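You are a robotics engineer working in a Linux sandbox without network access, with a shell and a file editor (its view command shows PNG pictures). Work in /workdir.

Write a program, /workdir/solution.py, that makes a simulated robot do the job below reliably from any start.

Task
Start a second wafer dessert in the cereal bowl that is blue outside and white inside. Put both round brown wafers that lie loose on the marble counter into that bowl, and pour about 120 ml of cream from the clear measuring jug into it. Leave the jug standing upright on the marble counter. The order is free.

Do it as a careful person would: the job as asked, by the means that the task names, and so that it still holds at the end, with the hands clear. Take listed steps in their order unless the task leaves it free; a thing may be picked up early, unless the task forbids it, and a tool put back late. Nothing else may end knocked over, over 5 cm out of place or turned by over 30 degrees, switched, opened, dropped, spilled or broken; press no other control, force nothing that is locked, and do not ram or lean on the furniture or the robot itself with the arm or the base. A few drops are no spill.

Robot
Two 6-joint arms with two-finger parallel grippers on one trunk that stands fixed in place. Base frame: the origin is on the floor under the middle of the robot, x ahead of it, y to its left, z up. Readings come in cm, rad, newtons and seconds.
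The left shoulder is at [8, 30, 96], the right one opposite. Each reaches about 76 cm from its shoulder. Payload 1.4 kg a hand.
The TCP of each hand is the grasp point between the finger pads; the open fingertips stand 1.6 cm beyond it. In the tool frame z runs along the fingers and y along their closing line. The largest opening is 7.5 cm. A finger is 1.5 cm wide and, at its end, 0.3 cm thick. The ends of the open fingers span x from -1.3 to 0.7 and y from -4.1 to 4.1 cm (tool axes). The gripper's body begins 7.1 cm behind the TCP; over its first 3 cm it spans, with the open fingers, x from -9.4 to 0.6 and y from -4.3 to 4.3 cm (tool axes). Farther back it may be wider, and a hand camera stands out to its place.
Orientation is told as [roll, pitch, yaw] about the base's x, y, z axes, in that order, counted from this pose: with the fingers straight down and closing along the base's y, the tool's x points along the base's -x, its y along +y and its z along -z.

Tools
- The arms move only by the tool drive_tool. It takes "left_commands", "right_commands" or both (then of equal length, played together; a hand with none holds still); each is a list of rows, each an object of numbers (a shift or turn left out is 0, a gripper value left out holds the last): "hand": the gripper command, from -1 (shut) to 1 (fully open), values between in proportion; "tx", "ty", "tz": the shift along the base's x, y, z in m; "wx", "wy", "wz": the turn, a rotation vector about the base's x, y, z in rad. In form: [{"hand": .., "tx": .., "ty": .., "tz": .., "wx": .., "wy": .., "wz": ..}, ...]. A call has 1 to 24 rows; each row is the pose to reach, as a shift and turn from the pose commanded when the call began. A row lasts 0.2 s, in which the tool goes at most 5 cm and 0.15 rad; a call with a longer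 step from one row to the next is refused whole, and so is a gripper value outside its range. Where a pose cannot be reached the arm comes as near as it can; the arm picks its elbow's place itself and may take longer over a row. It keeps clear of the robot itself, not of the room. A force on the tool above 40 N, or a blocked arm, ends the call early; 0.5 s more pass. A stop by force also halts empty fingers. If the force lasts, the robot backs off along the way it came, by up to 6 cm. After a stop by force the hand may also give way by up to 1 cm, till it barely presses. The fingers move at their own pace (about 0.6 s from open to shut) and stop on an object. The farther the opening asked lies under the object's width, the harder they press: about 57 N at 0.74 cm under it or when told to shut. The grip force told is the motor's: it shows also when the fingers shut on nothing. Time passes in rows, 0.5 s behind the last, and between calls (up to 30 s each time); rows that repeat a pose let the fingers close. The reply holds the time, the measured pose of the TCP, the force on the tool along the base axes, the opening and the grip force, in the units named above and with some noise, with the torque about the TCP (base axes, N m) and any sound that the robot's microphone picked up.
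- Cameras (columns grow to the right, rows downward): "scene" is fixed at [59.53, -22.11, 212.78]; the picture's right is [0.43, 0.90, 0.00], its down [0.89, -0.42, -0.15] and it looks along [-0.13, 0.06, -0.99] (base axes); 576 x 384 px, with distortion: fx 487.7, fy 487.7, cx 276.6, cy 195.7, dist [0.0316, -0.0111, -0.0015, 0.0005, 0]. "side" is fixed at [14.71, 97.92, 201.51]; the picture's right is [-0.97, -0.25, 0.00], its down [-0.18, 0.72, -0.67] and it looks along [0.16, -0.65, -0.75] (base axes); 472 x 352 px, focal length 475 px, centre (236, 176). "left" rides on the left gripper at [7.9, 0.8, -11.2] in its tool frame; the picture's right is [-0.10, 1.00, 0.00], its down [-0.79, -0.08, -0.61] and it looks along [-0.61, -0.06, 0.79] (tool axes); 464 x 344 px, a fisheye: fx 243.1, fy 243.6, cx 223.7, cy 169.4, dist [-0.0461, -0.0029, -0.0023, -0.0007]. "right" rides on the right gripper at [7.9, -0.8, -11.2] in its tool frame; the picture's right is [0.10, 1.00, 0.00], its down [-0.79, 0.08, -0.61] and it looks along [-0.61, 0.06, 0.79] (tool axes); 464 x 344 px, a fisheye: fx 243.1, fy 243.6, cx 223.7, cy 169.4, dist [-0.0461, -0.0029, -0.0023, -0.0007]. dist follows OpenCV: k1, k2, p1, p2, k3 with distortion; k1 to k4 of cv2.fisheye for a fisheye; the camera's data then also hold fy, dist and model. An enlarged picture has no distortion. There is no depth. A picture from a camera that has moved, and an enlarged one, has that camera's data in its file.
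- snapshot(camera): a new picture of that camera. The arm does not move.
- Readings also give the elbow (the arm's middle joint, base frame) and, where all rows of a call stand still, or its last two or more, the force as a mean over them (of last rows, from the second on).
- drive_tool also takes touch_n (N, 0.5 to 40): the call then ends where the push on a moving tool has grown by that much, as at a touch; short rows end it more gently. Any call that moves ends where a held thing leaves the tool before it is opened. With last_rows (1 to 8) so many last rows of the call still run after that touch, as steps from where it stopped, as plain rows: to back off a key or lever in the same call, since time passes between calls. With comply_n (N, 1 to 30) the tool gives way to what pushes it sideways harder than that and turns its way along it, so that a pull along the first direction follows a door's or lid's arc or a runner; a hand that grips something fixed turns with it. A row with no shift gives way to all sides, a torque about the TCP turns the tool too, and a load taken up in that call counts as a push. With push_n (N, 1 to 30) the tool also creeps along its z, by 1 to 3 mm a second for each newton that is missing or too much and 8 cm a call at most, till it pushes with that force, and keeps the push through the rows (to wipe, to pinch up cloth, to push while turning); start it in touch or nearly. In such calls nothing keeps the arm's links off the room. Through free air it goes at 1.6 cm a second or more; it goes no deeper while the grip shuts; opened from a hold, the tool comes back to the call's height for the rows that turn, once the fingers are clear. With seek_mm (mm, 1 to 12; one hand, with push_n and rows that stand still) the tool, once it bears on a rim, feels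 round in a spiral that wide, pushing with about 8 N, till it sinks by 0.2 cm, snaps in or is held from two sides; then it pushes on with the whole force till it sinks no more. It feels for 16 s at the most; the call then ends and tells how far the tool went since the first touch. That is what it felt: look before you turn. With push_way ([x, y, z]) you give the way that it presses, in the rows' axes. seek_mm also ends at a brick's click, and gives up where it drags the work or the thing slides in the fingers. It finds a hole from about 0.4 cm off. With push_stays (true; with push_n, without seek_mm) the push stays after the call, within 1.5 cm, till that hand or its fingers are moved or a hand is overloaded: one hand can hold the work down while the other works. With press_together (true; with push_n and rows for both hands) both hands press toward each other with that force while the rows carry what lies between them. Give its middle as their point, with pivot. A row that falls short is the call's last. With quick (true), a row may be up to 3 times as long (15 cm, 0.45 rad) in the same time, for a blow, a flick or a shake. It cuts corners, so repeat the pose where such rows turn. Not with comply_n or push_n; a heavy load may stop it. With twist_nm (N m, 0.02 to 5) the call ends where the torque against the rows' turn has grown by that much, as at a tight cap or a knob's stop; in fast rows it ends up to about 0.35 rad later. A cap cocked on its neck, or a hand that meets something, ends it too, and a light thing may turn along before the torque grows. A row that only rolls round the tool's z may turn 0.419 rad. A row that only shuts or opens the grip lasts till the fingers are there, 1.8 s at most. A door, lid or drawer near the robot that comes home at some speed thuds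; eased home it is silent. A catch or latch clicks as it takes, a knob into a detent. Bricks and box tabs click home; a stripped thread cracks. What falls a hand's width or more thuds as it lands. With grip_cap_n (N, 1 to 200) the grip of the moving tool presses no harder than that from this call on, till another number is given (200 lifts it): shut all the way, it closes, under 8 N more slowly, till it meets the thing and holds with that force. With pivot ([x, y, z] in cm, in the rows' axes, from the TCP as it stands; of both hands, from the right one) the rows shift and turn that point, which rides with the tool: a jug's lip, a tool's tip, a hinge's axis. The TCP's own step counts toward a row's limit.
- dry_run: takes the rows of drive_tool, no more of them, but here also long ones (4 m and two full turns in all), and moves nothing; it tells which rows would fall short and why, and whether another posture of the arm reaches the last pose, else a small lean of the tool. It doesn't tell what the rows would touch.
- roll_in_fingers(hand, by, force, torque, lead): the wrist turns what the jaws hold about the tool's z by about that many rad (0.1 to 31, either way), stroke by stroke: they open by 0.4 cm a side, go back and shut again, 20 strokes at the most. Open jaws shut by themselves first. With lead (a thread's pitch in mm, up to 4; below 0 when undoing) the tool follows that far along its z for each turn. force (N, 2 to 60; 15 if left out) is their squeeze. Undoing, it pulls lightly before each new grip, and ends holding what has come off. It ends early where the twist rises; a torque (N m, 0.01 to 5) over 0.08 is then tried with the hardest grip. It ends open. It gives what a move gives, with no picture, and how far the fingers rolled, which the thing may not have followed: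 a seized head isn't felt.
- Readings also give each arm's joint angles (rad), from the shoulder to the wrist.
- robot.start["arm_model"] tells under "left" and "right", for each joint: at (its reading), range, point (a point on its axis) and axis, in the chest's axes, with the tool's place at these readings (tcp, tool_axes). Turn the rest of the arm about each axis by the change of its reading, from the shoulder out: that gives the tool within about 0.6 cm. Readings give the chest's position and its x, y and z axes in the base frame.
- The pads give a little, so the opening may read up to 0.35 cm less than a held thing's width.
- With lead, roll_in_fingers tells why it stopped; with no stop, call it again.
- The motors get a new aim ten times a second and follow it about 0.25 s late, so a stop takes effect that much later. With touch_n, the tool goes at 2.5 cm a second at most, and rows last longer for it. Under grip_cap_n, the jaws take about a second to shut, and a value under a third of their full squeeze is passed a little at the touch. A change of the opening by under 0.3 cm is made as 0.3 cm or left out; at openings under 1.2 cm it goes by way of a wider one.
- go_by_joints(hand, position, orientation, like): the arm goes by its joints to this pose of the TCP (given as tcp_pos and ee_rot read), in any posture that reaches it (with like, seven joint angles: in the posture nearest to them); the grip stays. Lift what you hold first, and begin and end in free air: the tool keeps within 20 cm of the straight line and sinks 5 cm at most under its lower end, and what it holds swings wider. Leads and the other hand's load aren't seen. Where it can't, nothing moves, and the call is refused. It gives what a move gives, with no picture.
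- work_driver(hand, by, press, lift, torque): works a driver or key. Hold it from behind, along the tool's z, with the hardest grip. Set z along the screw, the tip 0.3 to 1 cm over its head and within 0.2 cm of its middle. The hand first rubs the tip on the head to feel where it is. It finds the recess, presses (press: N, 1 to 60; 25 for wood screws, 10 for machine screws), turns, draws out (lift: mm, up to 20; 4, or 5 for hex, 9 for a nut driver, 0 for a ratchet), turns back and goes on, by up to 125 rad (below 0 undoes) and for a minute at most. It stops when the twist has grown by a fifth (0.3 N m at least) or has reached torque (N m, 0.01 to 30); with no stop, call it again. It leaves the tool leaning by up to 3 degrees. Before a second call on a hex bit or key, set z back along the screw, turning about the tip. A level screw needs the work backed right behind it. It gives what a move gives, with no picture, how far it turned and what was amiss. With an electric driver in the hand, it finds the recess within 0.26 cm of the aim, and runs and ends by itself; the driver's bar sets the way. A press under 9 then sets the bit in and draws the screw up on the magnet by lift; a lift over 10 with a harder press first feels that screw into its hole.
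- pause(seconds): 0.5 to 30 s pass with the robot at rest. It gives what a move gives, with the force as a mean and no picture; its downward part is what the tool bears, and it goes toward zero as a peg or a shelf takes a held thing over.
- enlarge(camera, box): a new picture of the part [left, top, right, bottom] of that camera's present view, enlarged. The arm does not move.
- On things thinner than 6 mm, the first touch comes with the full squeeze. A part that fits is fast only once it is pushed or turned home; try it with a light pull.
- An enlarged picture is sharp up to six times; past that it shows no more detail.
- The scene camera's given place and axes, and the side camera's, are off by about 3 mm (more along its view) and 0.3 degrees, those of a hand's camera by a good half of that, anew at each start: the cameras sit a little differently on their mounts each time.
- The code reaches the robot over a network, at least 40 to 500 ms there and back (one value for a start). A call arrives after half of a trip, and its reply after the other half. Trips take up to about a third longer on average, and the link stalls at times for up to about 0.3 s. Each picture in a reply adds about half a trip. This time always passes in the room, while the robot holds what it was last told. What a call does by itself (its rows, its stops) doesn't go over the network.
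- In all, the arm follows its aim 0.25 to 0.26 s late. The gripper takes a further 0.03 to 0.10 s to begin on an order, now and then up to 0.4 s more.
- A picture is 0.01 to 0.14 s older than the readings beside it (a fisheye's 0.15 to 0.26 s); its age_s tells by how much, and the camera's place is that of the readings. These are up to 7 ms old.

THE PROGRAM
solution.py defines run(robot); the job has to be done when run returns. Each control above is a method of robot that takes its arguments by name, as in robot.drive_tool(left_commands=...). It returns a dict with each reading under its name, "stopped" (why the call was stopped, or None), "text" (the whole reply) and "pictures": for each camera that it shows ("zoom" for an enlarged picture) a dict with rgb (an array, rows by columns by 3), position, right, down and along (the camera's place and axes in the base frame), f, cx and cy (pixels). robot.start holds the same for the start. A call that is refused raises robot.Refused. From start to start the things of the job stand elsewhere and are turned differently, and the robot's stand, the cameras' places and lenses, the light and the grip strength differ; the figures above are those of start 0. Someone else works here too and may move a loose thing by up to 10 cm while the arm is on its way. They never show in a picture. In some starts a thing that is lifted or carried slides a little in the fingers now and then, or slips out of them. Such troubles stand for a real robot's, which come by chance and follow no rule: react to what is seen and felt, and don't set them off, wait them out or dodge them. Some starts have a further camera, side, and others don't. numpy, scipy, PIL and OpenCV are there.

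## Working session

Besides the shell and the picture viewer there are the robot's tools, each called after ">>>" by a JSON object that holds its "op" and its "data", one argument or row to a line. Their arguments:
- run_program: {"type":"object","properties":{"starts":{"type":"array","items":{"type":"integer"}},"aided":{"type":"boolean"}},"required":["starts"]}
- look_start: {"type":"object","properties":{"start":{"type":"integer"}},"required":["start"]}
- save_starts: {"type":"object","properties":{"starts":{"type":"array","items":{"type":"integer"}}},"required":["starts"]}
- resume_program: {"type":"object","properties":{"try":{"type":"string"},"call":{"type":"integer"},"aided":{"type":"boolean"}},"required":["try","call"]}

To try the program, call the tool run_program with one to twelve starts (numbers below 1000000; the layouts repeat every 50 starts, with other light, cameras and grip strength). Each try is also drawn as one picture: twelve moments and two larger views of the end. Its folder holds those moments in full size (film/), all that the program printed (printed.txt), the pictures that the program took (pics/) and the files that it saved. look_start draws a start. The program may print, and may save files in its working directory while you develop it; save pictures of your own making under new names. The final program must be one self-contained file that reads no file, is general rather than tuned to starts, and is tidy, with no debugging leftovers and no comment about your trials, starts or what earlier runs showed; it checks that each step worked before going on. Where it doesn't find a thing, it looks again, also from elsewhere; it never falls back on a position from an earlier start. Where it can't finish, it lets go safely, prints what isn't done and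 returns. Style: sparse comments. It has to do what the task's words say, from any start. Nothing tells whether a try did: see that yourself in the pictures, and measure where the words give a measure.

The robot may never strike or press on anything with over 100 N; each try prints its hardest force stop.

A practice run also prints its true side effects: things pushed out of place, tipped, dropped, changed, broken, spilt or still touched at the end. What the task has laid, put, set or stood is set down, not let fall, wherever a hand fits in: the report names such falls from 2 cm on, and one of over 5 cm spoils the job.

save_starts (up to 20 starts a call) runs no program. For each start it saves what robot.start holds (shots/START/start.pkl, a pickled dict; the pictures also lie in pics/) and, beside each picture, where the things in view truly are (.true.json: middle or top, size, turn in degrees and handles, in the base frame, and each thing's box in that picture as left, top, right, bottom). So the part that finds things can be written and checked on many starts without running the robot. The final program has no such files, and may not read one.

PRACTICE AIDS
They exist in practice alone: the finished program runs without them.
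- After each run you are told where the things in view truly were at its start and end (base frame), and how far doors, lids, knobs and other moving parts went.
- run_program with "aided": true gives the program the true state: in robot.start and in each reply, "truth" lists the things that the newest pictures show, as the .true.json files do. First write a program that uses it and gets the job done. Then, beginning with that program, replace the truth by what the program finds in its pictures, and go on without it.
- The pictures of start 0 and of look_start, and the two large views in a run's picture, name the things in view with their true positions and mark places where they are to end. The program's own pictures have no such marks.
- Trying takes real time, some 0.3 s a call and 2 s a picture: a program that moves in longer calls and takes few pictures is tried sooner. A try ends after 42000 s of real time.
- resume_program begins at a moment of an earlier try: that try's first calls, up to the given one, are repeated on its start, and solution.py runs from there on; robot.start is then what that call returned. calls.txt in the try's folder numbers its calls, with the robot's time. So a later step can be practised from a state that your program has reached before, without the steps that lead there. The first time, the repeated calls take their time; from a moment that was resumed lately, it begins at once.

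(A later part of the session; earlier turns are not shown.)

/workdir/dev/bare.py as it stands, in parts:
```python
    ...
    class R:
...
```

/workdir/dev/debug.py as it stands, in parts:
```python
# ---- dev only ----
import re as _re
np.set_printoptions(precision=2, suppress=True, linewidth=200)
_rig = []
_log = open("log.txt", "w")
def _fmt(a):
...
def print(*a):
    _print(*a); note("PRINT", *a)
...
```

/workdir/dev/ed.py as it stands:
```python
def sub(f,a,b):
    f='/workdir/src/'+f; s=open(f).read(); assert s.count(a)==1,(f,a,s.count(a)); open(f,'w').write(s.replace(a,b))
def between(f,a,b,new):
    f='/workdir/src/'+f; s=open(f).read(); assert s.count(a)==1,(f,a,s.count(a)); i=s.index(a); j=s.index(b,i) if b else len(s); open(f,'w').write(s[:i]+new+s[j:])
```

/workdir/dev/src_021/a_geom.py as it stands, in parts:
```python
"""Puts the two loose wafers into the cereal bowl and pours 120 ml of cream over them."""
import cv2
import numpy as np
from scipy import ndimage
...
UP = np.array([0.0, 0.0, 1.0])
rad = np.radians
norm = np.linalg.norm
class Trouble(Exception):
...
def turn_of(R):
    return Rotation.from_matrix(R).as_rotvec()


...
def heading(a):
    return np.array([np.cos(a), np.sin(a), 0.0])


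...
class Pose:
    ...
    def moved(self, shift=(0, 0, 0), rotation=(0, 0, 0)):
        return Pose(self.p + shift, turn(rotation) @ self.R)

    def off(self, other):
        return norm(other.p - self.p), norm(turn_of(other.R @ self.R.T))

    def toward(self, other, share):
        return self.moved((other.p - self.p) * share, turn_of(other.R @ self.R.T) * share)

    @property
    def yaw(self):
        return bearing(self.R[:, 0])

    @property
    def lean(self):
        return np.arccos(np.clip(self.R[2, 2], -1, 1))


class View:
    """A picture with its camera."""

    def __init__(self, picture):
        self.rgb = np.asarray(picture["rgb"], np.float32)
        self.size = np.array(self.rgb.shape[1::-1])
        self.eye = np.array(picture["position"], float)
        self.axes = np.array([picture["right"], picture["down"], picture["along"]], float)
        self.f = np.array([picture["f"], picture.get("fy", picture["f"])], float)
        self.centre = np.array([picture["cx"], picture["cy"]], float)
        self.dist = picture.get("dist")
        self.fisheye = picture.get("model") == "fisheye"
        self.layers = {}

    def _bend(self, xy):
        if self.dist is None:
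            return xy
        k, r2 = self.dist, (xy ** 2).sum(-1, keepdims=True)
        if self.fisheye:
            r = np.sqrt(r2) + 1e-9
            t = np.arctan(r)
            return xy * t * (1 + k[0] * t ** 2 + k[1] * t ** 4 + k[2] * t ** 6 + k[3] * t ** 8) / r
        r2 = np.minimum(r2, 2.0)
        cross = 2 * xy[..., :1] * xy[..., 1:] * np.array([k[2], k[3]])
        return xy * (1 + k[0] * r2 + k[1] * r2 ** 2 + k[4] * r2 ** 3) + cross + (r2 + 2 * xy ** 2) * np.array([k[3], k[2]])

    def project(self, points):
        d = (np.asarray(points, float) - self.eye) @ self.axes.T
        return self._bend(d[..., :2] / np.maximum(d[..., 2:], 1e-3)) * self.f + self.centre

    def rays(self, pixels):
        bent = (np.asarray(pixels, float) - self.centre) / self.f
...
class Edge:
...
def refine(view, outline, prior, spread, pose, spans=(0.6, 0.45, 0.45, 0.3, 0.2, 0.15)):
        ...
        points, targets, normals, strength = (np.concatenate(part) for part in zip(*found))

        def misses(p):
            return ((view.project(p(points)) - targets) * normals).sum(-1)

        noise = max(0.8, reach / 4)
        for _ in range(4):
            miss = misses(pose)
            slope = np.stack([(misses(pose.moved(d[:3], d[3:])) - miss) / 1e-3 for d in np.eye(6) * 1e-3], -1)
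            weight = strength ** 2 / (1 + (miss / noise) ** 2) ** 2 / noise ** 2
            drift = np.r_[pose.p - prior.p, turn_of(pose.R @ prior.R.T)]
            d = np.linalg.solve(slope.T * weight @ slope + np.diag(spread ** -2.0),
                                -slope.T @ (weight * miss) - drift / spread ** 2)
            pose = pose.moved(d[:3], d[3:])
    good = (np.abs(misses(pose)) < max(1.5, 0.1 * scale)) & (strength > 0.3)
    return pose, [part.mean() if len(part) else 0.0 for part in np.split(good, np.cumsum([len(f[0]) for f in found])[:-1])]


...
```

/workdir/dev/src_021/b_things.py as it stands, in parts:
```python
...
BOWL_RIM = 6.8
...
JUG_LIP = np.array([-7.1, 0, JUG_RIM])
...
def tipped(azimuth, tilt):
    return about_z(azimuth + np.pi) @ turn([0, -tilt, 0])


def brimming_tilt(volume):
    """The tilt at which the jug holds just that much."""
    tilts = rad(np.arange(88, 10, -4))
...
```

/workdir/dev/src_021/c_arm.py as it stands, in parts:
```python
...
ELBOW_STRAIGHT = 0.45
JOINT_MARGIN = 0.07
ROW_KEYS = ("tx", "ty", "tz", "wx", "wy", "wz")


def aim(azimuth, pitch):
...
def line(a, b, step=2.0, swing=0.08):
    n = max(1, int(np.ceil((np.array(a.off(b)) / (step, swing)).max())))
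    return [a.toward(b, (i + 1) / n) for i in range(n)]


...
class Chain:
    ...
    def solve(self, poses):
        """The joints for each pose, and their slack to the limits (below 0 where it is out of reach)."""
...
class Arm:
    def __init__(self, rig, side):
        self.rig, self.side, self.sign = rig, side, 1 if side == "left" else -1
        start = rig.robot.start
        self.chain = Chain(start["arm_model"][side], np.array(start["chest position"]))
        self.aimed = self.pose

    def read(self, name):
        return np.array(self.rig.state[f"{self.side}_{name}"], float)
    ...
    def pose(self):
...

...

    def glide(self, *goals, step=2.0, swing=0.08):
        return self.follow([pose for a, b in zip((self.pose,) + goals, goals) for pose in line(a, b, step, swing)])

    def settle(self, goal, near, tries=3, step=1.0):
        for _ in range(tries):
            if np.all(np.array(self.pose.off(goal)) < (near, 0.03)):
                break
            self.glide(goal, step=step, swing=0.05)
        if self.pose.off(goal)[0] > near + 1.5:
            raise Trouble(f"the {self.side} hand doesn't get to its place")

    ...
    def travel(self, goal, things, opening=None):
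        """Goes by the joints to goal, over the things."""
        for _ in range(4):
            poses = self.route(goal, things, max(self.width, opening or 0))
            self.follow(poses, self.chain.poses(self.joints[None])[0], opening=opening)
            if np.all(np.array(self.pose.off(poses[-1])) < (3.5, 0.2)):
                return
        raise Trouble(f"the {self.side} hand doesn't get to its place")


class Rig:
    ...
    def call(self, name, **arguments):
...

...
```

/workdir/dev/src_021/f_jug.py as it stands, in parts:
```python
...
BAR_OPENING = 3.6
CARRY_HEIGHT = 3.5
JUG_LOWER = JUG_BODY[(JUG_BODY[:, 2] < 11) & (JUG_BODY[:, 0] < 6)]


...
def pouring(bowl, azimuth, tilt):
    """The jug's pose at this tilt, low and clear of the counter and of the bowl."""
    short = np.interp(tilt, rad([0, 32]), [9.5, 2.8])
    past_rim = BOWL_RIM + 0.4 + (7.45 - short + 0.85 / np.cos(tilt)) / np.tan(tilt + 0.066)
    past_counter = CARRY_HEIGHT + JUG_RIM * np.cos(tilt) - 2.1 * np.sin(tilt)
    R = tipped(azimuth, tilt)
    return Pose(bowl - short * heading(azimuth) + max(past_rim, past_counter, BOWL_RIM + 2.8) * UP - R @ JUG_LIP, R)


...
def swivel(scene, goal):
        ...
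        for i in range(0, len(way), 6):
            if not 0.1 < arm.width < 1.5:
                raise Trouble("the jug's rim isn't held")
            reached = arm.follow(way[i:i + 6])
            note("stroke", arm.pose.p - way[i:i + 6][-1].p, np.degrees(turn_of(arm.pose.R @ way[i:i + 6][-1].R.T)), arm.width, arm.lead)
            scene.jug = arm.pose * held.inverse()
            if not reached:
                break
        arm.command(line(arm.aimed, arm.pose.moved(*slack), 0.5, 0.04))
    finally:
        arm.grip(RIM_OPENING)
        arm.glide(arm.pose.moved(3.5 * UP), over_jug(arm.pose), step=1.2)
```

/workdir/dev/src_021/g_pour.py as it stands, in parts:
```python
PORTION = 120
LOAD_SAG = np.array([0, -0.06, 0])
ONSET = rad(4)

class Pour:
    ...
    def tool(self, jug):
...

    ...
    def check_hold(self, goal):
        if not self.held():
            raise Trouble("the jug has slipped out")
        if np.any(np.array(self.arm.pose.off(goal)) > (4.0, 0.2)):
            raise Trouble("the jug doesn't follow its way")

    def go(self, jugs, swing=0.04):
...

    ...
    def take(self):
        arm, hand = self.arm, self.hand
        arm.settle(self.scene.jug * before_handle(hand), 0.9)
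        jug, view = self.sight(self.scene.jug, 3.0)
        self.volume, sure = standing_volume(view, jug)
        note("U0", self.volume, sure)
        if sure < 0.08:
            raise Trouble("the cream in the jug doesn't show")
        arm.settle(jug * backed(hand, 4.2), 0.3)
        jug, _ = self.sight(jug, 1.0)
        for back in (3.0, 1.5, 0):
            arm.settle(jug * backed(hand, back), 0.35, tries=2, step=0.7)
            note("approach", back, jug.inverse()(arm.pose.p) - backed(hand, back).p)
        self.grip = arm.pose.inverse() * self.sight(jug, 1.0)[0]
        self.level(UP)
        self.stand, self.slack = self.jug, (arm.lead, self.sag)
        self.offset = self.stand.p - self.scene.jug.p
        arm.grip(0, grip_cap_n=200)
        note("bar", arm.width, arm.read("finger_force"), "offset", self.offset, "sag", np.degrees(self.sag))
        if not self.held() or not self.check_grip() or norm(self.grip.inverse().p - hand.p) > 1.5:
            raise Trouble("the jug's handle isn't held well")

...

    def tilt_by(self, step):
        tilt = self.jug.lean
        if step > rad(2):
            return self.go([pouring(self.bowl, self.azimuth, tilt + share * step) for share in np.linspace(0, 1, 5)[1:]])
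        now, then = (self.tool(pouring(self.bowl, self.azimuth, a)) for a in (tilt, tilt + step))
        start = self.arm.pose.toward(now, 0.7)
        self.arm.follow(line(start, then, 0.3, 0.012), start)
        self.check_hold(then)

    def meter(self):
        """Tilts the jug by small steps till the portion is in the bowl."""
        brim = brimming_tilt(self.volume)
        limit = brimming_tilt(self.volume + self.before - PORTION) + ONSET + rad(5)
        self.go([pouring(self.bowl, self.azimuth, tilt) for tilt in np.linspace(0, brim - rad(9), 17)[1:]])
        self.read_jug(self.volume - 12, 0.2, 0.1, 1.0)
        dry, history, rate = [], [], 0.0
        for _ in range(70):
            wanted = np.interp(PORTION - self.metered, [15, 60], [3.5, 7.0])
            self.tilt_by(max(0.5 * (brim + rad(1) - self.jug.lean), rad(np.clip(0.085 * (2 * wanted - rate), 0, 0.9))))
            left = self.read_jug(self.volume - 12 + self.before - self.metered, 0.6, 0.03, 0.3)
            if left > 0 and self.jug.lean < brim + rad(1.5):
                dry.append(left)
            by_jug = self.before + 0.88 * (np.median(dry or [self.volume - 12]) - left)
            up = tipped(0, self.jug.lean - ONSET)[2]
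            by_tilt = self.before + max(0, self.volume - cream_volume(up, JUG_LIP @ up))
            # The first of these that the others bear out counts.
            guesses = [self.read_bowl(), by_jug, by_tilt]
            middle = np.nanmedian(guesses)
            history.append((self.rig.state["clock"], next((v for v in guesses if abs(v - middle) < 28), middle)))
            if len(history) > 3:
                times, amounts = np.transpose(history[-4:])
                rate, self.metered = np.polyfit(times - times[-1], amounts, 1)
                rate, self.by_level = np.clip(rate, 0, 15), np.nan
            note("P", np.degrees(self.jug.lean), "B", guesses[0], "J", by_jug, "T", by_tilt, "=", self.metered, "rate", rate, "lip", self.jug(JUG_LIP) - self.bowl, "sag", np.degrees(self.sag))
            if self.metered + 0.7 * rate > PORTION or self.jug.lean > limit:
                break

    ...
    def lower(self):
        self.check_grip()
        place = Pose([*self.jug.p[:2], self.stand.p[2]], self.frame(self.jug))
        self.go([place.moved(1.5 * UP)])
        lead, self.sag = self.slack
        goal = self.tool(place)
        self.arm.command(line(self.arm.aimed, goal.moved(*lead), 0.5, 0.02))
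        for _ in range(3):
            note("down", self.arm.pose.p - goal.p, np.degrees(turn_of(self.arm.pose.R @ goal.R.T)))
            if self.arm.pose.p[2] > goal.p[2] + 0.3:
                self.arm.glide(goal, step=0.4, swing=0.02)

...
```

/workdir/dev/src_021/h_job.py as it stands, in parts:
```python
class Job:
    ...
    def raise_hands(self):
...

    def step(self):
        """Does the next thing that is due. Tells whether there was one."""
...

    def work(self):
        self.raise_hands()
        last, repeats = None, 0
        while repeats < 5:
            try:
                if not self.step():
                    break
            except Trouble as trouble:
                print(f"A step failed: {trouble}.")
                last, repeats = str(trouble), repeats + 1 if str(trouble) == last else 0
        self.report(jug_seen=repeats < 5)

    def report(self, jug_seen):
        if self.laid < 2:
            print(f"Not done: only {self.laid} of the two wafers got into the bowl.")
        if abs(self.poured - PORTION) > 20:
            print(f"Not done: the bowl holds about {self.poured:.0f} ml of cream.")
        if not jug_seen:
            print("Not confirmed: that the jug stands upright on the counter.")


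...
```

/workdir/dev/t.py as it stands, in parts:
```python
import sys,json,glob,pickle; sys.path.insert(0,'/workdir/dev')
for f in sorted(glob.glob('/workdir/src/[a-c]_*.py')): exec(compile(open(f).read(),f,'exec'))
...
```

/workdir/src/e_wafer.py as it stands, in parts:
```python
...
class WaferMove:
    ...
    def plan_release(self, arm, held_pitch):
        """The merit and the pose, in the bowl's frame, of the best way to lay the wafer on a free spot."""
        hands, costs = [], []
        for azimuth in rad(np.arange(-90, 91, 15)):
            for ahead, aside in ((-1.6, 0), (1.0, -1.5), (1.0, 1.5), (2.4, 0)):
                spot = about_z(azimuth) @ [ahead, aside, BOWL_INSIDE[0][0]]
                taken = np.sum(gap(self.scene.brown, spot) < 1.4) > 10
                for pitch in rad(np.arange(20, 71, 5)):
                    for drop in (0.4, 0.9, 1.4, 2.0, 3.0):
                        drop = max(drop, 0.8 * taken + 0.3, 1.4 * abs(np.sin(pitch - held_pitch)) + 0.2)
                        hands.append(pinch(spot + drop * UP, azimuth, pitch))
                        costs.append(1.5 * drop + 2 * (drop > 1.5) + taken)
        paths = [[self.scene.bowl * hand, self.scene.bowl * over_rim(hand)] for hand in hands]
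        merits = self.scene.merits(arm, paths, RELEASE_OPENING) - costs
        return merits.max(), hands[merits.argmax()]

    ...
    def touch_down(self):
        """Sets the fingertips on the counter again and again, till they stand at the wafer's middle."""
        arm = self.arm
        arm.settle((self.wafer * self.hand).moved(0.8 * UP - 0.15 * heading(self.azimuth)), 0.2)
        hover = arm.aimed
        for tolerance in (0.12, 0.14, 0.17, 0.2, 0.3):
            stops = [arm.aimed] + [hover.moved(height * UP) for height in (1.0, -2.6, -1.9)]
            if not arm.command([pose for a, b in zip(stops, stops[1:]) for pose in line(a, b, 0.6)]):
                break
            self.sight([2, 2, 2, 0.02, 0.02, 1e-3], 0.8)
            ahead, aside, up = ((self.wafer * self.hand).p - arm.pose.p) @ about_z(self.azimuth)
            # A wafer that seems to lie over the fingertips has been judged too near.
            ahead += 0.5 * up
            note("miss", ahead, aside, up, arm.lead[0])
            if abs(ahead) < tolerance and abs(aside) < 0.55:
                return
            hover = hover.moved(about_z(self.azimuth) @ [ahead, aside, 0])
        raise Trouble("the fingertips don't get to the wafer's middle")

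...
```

```bash
cd /workdir
for s in 1 4 16; do echo == $s; grep " P \|U0\|U1" runs/017_start$s/log.txt | cut -c1-150; done
```

```text
== 1
#96 t144 U0 412.26 0.30
#130 t187 P 46.72 B 0.00 J 0.00 T 0.00 = 0.00 rate 0.00 lip [-0.03 -2.71 12.31] sag [1.58 4.75 0.  ]
#133 t189 P 50.04 B 0.00 J -2.59 T 0.00 = 0.00 rate 0.00 lip [ 0.06 -2.76 12.04] sag [1.88 4.34 0.  ]
#136 t191 P 51.90 B 0.00 J 3.07 T 0.00 = 0.00 rate 0.00 lip [ 0.19 -2.71 11.27] sag [2.31 4.33 0.  ]
#139 t193 P 52.58 B 0.00 J 7.93 T 0.00 = 0.00 rate 0.00 lip [ 0.14 -2.69 11.25] sag [2.43 4.42 0.  ]
#142 t195 P 53.01 B 0.00 J 12.15 T 0.00 = 0.00 rate 0.00 lip [ 0.24 -2.59 11.47] sag [2.46 4.6  0.  ]
#145 t197 P 53.61 B 0.00 J 17.56 T 0.00 = 0.00 rate 0.00 lip [ 0.18 -2.72 11.34] sag [2.37 4.95 0.  ]
#148 t199 P 54.29 B 0.00 J 18.47 T 0.00 = 0.00 rate 0.00 lip [-0.08 -2.5  11.25] sag [2.41 5.25 0.  ]
#151 t201 P 55.05 B 0.00 J 17.52 T 0.00 = 0.00 rate 0.00 lip [-0.08 -2.67 11.23] sag [2.36 5.32 0.  ]
#154 t203 P 56.13 B 0.00 J 30.89 T 0.00 = 0.00 rate 0.00 lip [-0.01 -2.78 11.07] sag [2.18 5.48 0.  ]
#157 t205 P 56.45 B 25.06 J 38.53 T 5.54 = 17.46 rate 3.86 lip [-0.01 -2.74 11.08] sag [2.01 5.61 0.  ]
#160 t207 P 56.98 B 39.16 J 56.01 T 18.45 = 37.20 rate 7.36 lip [ 0.24 -2.57 11.44] sag [1.93 5.92 0.  ]
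#163 t209 P 57.16 B 48.86 J 67.44 T 22.84 = 52.56 rate 8.30 lip [ 0.05 -2.55 11.38] sag [1.87 6.12 0.  ]
#166 t211 P 57.52 B 63.49 J 73.30 T 31.06 = 62.81 rate 6.44 lip [-0.1  -2.57 11.13] sag [1.63 6.18 0.  ]
#169 t212 P 57.63 B 76.63 J 86.88 T 33.66 = 75.49 rate 6.77 lip [-0.17 -2.61 11.11] sag [1.65 6.41 0.  ]
#172 t214 P 57.99 B 84.41 J 92.40 T 42.25 = 86.26 rate 6.70 lip [-0.16 -2.57 11.02] sag [1.65 6.55 0.  ]
#175 t216 P 57.99 B 90.88 J 97.41 T 42.02 = 92.42 rate 5.07 lip [-0.14 -2.55 11.08] sag [1.45 6.61 0.  ]
#178 t218 P 58.11 B 95.89 J 102.64 T 44.95 = 96.68 rate 3.51 lip [-0.11 -2.57 10.87] sag [1.33 6.64 0.  ]
#181 t220 P 58.94 B 102.75 J 105.13 T 64.52 = 102.45 rate 3.26 lip [-0.02 -2.74 10.76] sag [1.42 6.6  0.  ]
#184 t222 P 59.41 B 109.80 J 120.59 T 75.37 = 109.17 rate 3.53 lip [-0.05 -2.74 10.34] sag [1.36 6.88 0.  ]
#187 t223 P 59.31 B 120.69 J 122.48 T 73.21 = 119.39 rate 4.70 lip [-0.06 -2.71 10.34] sag [1.43 6.87 0.  ]
#205 t254 U1 285.40 0.25 POURED 126.86
== 4
#104 t165 U0 365.57 0.27
#138 t210 P 49.26 B 0.00 J 0.00 T 0.00 = 0.00 rate 0.00 lip [-0.76 -2.7  11.67] sag [0.28 0.12 0.  ]
#141 t213 P 51.90 B 0.00 J -0.09 T 0.00 = 0.00 rate 0.00 lip [-0.77 -2.66 11.27] sag [0.42 0.33 0.  ]
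#144 t215 P 53.06 B 0.00 J 9.20 T 0.00 = 0.00 rate 0.00 lip [-0.78 -2.57 11.22] sag [0.38 0.65 0.  ]
#147 t217 P 54.31 B 0.00 J 3.92 T 0.00 = 0.00 rate 0.00 lip [-0.84 -2.58 11.  ] sag [0.29 0.78 0.  ]
#150 t219 P 55.10 B 0.00 J 3.74 T 0.00 = 0.00 rate 0.00 lip [-0.85 -2.63 10.87] sag [0.31 1.   0.  ]
#153 t220 P 55.78 B 0.00 J 3.20 T 0.00 = 0.00 rate 0.00 lip [-0.96 -2.56 10.85] sag [0.32 1.16 0.  ]
#156 t222 P 56.64 B 0.00 J 9.80 T 0.00 = 0.00 rate 0.00 lip [-0.65 -2.48 10.88] sag [0.28 1.58 0.  ]
#159 t224 P 56.81 B 0.00 J 17.41 T 0.00 = 0.00 rate 0.00 lip [-0.76 -2.51 10.9 ] sag [0.32 1.76 0.  ]
#162 t226 P 57.76 B 20.22 J 29.35 T 0.00 = 14.09 rate 3.12 lip [-0.76 -2.6  10.92] sag [0.46 1.9  0.  ]
#165 t228 P 58.16 B 38.00 J 44.21 T 0.00 = 34.46 rate 6.92 lip [-0.83 -2.61 10.92] sag [0.25 2.06 0.  ]
#168 t230 P 59.10 B 55.31 J 52.45 T 21.54 = 55.02 rate 10.15 lip [-0.84 -2.62 10.99] sag [-0.02  2.23  0.  ]
#171 t231 P 58.87 B 66.32 J 68.37 T 16.24 = 68.04 rate 9.05 lip [-0.84 -2.54 11.08] sag [-0.14  2.52  0.  ]
#174 t233 P 59.05 B 79.70 J 77.82 T 20.52 = 80.38 rate 8.14 lip [-0.77 -2.45 10.97] sag [-0.19  2.82  0.  ]
#177 t235 P 59.17 B 89.24 J 85.53 T 23.12 = 89.92 rate 6.77 lip [-0.87 -2.47 10.98] sag [-0.22  3.02  0.  ]
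#180 t237 P 59.40 B 90.88 J 86.72 T 28.59 = 94.11 rate 4.79 lip [-0.91 -2.53 10.98] sag [-0.46  3.01  0.  ]
#183 t238 P 59.63 B 99.29 J 95.79 T 33.68 = 98.66 rate 3.52 lip [-0.87 -2.5  10.96] sag [-0.56  3.16  0.  ]
#186 t240 P 59.89 B 109.80 J 98.83 T 39.37 = 108.02 rate 4.01 lip [-0.83 -2.51 10.75] sag [-0.63  3.27  0.  ]
#189 t242 P 60.34 B 109.80 J 107.20 T 49.54 = 112.54 rate 3.85 lip [-0.97 -2.58 10.66] sag [-0.84  3.45  0.  ]
#192 t244 P 60.08 B 117.02 J 110.73 T 43.72 = 116.88 rate 3.04 lip [-1.   -2.52 10.73] sag [-1.09  3.66  0.  ]
#195 t245 P 60.68 B 124.40 J 116.86 T 57.28 = 122.91 rate 3.00 lip [-0.88 -2.58 10.77] sag [-1.09  3.76  0.  ]
#212 t278 U1 239.36 0.28 POURED 126.21
== 16
#135 t213 U0 300.83 0.22
#168 t256 P 50.37 B 0.00 J 0.00 T 0.00 = 0.00 rate 0.00 lip [ 0.65 -2.94 10.82] sag [-0.33  0.24  0.  ]
#171 t259 P 54.76 B 0.00 J -0.80 T 0.00 = 0.00 rate 0.00 lip [ 0.65 -2.86 10.43] sag [-0.03  0.09  0.  ]
#174 t261 P 56.19 B 0.00 J 3.98 T 0.00 = 0.00 rate 0.00 lip [ 0.53 -2.69 10.63] sag [0.08 0.05 0.  ]
#177 t264 P 56.75 B 0.00 J 0.83 T 0.00 = 0.00 rate 0.00 lip [ 0.7  -2.62 11.23] sag [-0.19  0.4   0.  ]
#180 t266 P 57.37 B 0.00 J 3.49 T 0.00 = 0.00 rate 0.00 lip [ 0.52 -2.66 11.28] sag [-0.26  0.48  0.  ]
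#183 t268 P 58.03 B 0.00 J 3.68 T 0.00 = 0.00 rate 0.00 lip [ 0.49 -2.61 11.42] sag [-0.36  0.82  0.  ]
#186 t270 P 58.90 B 0.00 J 3.76 T 0.00 = 0.00 rate 0.00 lip [ 0.42 -2.67 11.36] sag [-0.69  1.09  0.  ]
#189 t273 P 59.56 B 0.00 J 5.12 T 0.00 = 0.00 rate 0.00 lip [ 0.32 -2.63 11.18] sag [-0.65  1.26  0.  ]
#192 t275 P 60.40 B 0.00 J 11.46 T 0.00 = 0.00 rate 0.00 lip [ 0.38 -2.58 10.89] sag [-0.79  1.52  0.  ]
#195 t277 P 61.10 B 25.06 J 29.63 T 1.66 = 17.80 rate 3.32 lip [ 0.31 -2.62 10.63] sag [-0.72  1.8   0.  ]
#198 t279 P 61.75 B 39.16 J 39.99 T 15.83 = 37.40 rate 6.28 lip [ 0.3  -2.69 10.31] sag [-0.74  1.97  0.  ]
#201 t282 P 62.30 B 51.40 J 50.76 T 27.59 = 53.73 rate 7.58 lip [ 0.28 -2.64 10.31] sag [-0.88  2.12  0.  ]
#204 t284 P 62.61 B 64.89 J 61.30 T 34.03 = 64.57 rate 6.27 lip [ 0.28 -2.67 10.24] sag [-1.18  2.27  0.  ]
#207 t286 P 62.84 B 78.16 J 71.38 T 39.05 = 78.04 rate 6.33 lip [ 0.44 -2.57 10.59] sag [-1.17  2.4   0.  ]
#210 t288 P 63.03 B 86.01 J 76.71 T 42.88 = 87.63 rate 5.74 lip [ 0.4  -2.61 10.48] sag [-1.23  2.45  0.  ]
#213 t290 P 63.47 B 89.24 J 82.59 T 52.10 = 91.67 rate 4.00 lip [ 0.31 -2.7  10.33] sag [-1.38  2.37  0.  ]
#216 t292 P 64.30 B 95.89 J 87.98 T 68.71 = 95.70 rate 2.86 lip [ 0.38 -2.83 10.33] sag [-1.42  2.14  0.  ]
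#219 t294 P 64.19 B 104.50 J 92.68 T 66.50 = 103.37 rate 3.13 lip [ 0.33 -2.73 10.36] sag [-1.41  2.27  0.  ]
#222 t296 P 64.70 B 106.26 J 99.43 T 76.64 = 107.95 rate 2.97 lip [ 0.25 -2.72 10.33] sag [-1.58  2.28  0.  ]
#225 t298 P 64.70 B 113.39 J 108.06 T 76.53 = 113.27 rate 2.60 lip [ 0.17 -2.69 10.18] sag [-1.82  2.64  0.  ]
#228 t300 P 64.91 B 115.20 J 114.42 T 80.62 = 115.76 rate 1.87 lip [ 0.29 -2.69 10.36] sag [-1.79  2.9   0.  ]
#231 t302 P 64.97 B 130.06 J 116.03 T 81.80 = 126.97 rate 3.47 lip [ 0.14 -2.65 10.16] sag [-2.2   3.18  0.  ]
#245 t328 U1 168.37 0.28 POURED 132.46
```

```bash
cd /workdir && python3 - <<'E'
import sys; sys.path.insert(0,'/workdir/dev')
from ed import *
sub('a_geom.py','import cv2\n','import re\n\nimport cv2\n')
sub('c_arm.py','JOINT_MARGIN = 0.07\n','JOINT_MARGIN = 0.07\nJOINT_PLAY = np.array([0, 0.021, 0.014, 0.03, 0, 0])\nRESTING_LEAD = 5.0\n')
sub('c_arm.py','''        self.aimed = self.pose

    def read''','''        self.aimed, self.eased = self.pose, np.zeros(6)

    def read''')
between('c_arm.py','    @property\n    def lead(self):','    def glide(self','''    @property
    def lead(self):
        """How far the command lies ahead of the soft arm."""
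        return self.pose.way_to(self.aimed)

    def command(self, poses, opening=None, **options):
        """Drives through these commanded poses. Tells whether the arm could reach them all."""
        self.eased = np.zeros(6)
        for i in range(0, len(poses), 24):
            lead, batch = self.lead, poses[i:i + 24]
            rows = [dict(zip(ROW_KEYS, (self.aimed.way_to(pose) / [100, 100, 100, 1, 1, 1]).tolist())) for pose in batch]
            for row in rows if opening is not None else []:
                row["hand"] = float(np.clip(opening / 3.75 - 1, -1, 1))
            reply = self.rig.call("drive_tool", **{self.side + "_commands": rows}, **options)
            if reply["stopped"]:
                self.aimed = self.pose.plus(0.4 * lead)
                raise Trouble(f"the move {reply['stopped'].split(';')[0]}")
            short = re.search(r"\\(row (\\d+):.*? short by ([\\d.]+) cm and ([\\d.]+) rad", reply["text"])
            if short:
                row, *lack = map(float, short.groups())
                last, wanted = ([self.aimed] + batch)[int(row) - 1:int(row) + 1]
                self.aimed = wanted.toward(last, min(1, max(np.array(lack) / np.add(last.off(wanted), [0.01, 0.02]))))
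                return False
            self.aimed = batch[-1]
        return True

    def follow(self, poses, start=None, **options):
        """Drives along poses that begin at start, with the command's present lead."""
        start = start or self.pose
        rise = poses[-1].p[2] - start.p[2]
        first = self.aimed.plus(self.eased * (rise > -0.3))
        lead = start.way_to(first)
        poses = [first] * bool(self.eased.any()) + [pose.plus(lead) for pose in poses]
        # A command left far over a loaded arm counts as a block. It is eased while friction holds the arm.
        share = np.clip((lead[2] + np.clip(rise, 0, 3) - RESTING_LEAD) / 2.5, 0, 1)
        if share < 0.2:
            return self.command(poses, **options)
        high, low = self.chain.poses(np.array([self.joints, self.joints + share * JOINT_PLAY]))
        reached = self.command(poses + poses[-1:] + [poses[-1].plus(high.way_to(low))] * 2, **options)
        self.eased = low.way_to(high) * reached
        return reached

''')
between('a_geom.py','    def off(self, other):','    @property\n    def yaw','''    def plus(self, way):
        return self.moved(way[:3], way[3:])

    def way_to(self, other):
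        """The shift and the turn that lead to other."""
        return np.r_[other.p - self.p, turn_of(other.R @ self.R.T)]

    def off(self, other):
        return norm(self.way_to(other).reshape(2, 3), axis=1)

    def toward(self, other, share):
        return self.plus(self.way_to(other) * share)

''')
sub('a_geom.py','misses(pose.moved(d[:3], d[3:])) - miss','misses(pose.plus(d)) - miss')
between('a_geom.py','            drift = np.r_[','    good = (np.abs','''            pose = pose.plus(np.linalg.solve(slope.T * weight @ slope + np.diag(spread ** -2.0),
                                             -slope.T @ (weight * miss) - prior.way_to(pose) / spread ** 2))
''')
sub('c_arm.py','(np.array(a.off(b)) / (step, swing))','(a.off(b) / (step, swing))')
sub('c_arm.py','np.all(np.array(self.pose.off(goal)) < (near, 0.03))','np.all(self.pose.off(goal) < (near, 0.03))')
sub('c_arm.py','np.all(np.array(self.pose.off(poses[-1])) < (3.5, 0.2))','np.all(self.pose.off(poses[-1]) < (3.5, 0.2))')
sub('g_pour.py','np.any(np.array(self.arm.pose.off(goal)) > (4.0, 0.2))','np.any(self.arm.pose.off(goal) > (4.5, 0.2))')
sub('f_jug.py','arm.pose.moved(*slack)','arm.pose.plus(slack)')
sub('g_pour.py','goal.moved(*lead)','goal.plus(lead)')
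sub('e_wafer.py','up, arm.lead[0])','up, arm.lead)')
sub('f_jug.py','CARRY_HEIGHT = 3.5\n','CARRY_HEIGHT = 3.5\nHEADROOM = 1.6\n')
sub('f_jug.py','''    return Pose(bowl - short * heading(azimuth) + max(past_rim, past_counter, BOWL_RIM + 2.8) * UP - R @ JUG_LIP, R)''','''    height = max(past_rim, past_counter, BOWL_RIM + 2.8) + np.interp(tilt, rad([0, 40]), [0, HEADROOM])
    return Pose(bowl - short * heading(azimuth) + height * UP - R @ JUG_LIP, R)''')
sub('g_pour.py','ONSET = rad(4)','ONSET = rad(3.2)')
between('g_pour.py','    def tilt_by(self, step):','    def meter(self):','''    def tilt_by(self, step):
        """Small steps use up the headroom, so that only the wrist has to move."""
        arm, jug = self.arm, self.jug
        now, then = (pouring(self.bowl, self.azimuth, jug.lean + by) for by in (0, step))
        if step > rad(2) or jug.p[2] < now.p[2] - HEADROOM - 0.6:
            return self.go([now.toward(then, share) for share in (0.5, 1)])
        way = self.tool(now).way_to(self.tool(then))
        way[:3] = (way[:3] + 0.3 * (now(JUG_LIP) - jug(JUG_LIP))) * [1, 1, 0]
        arm.command(line(arm.aimed, arm.aimed.plus(way), 0.3, 0.012))
        self.check_hold(self.tool(then))

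''')
sub('g_pour.py','''        limit = brimming_tilt(self.volume + self.before - PORTION) + ONSET + rad(5)
''','''        limit = brimming_tilt(self.volume + self.before - PORTION) + ONSET + rad(4)
''')
sub('g_pour.py','''            up = tipped(0, self.jug.lean - ONSET)[2]
''','''            # Running cream slopes, so the tilt counts with the sag from before it ran.
            if self.metered < self.before + 12:
                sag = self.sag[1]
            tilt = self.jug.lean + self.sag[1] - sag
            up = tipped(0, tilt - ONSET)[2]
''')
sub('g_pour.py','if self.metered + 0.7 * rate > PORTION or self.jug.lean > limit:','if self.metered + 1.6 * rate > PORTION - 1 or tilt > limit:')
sub('g_pour.py','''"sag", np.degrees(self.sag))
            if self.metered +''','''"sag", np.degrees(self.sag), "lead", self.arm.lead)
            if self.metered +''')
sub('e_wafer.py','2 * (drop > 1.5) + taken','2 * (drop > 1.5) + 2 * (drop > 2.5) + taken')
between('h_job.py','    def work(self):','    def report(','''    def work(self):
        self.raise_hands()
        last, repeats = None, 0
        for _ in range(30):
            try:
                if repeats == 5 or not self.step():
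                    break
                last, repeats = None, 0
            except Trouble as trouble:
                print(f"A step failed: {trouble}.")
                last, repeats = str(trouble), repeats + 1 if str(trouble) == last else 0
        self.report(jug_seen=repeats < 5)

''')
E
grep -n "\.lead\|\.off(" src/*.py | cut -c1-170; sh dev/build.sh; cd dev; cat p3.py | head -40
```

```text
src/c_arm.py:22:    n = max(1, int(np.ceil((a.off(b) / (step, swing)).max())))
src/c_arm.py:95:        longest = np.max([x.off(y) for x, y in zip(trial, trial[1:])], 0)
src/c_arm.py:130:            lead, batch = self.lead, poses[i:i + 24]
src/c_arm.py:142:                self.aimed = wanted.toward(last, min(1, max(np.array(lack) / np.add(last.off(wanted), [0.01, 0.02]))))
src/c_arm.py:168:            if np.all(self.pose.off(goal) < (near, 0.03)):
src/c_arm.py:171:        if self.pose.off(goal)[0] > near + 1.5:
src/c_arm.py:197:            if np.all(self.pose.off(poses[-1]) < (3.5, 0.2)):
src/d_scene.py:28:        if arm.pose.off(goal)[0] > 5:
src/e_wafer.py:82:            note("miss", ahead, aside, up, arm.lead)
src/f_jug.py:114:        slack = arm.lead
src/f_jug.py:123:            note("stroke", arm.pose.p - way[i:i + 6][-1].p, np.degrees(turn_of(arm.pose.R @ way[i:i + 6][-1].R.T)), arm.width, arm.lead)
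src/g_pour.py:46:        if np.any(self.arm.pose.off(goal) > (4.5, 0.2)):
src/g_pour.py:53:            note("go", self.arm.pose.p - stops[-1].p, np.degrees(turn_of(self.arm.pose.R @ stops[-1].R.T)), self.arm.width, self.arm.lead)
src/g_pour.py:77:        self.stand, self.slack = self.jug, (arm.lead, self.sag)
src/g_pour.py:175:            note("P", np.degrees(self.jug.lean), "B", guesses[0], "J", by_jug, "T", by_tilt, "=", self.metered, "rate", rate, "lip", self.jug(JUG_LIP) -
src/h_job.py:33:            if max(stand.off(scene.jug)) > 0.01:
1472 solution.py
from p1 import *
for f in sorted(glob.glob('/workdir/src/[d-h]_*.py')): exec(compile(open(f).read(),f,'exec'))
def note(*a): pass
class R0:
    def __init__(s,n): s.start=pickle.load(open(f'/workdir/shots/{n}/start.pkl','rb'))
def plan(s,bowl,jug,ws):
    j=Scene(Rig(R0(s))); j.bowl,j.jug=bowl,jug; t0=time.time(); o=f'{s} y{np.degrees(j.jug.yaw):.0f}: '
    try:
        for w in ws:
            m=WaferMove(j,w); h=m.release; sp=h(FINGERTIP); j.brown=np.vstack([j.brown]+[sp+ring(r,0,AROUND[::3]) for r in (.3,.6,.9,1.1,1.3)])
            o+=f'{m.arm.side[0]} az{np.degrees(m.azimuth):.0f} p{np.degrees(m.pitch):.0f}->{np.degrees(np.arccos(-h.R[2,2])):.0f} {sp[0]:.0f},{sp[1]:.0f} h{sp[2]-.75:.1f}; '
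        for _ in range(5):
            arm,hand,az,st=plan_pour(j)
            if max(st.off(j.jug))<.01: o+=f'POUR {arm.side[0]} p{np.degrees(np.arccos(-hand.R[2,2])):.0f} b{np.degrees(az):.0f}'; break
            a,h,js=plan_swivel(j,st); o+=f'[{a.side[0]} p{np.degrees(np.arccos(-h.R[2,2])):.0f} {np.degrees(js[-1].yaw):.0f}/{np.degrees(st.yaw):.0f} dy{js[-1].p[1]-j.jug.p[1]:.0f}] '; j.jug=js[-1]
    except Trouble as e: o+='!!! '+str(e)
    print(o,f'{time.time()-t0:.0f}s',flush=True)
if __name__=='__main__':
  for s in map(int,sys.argv[1:]) if sys.argv[1:] else range(40): plan(s,*layout(s))
```

```bash
cd /workdir; ls; wc -l src/*.py solution.py
```

```text
dev
pics
runs
shots
solution.py
src
start0
   258 src/a_geom.py
   263 src/b_things.py
   240 src/c_arm.py
    90 src/d_scene.py
   149 src/e_wafer.py
   130 src/f_jug.py
   239 src/g_pour.py
    65 src/h_job.py
  1472 solution.py
  2906 total
```

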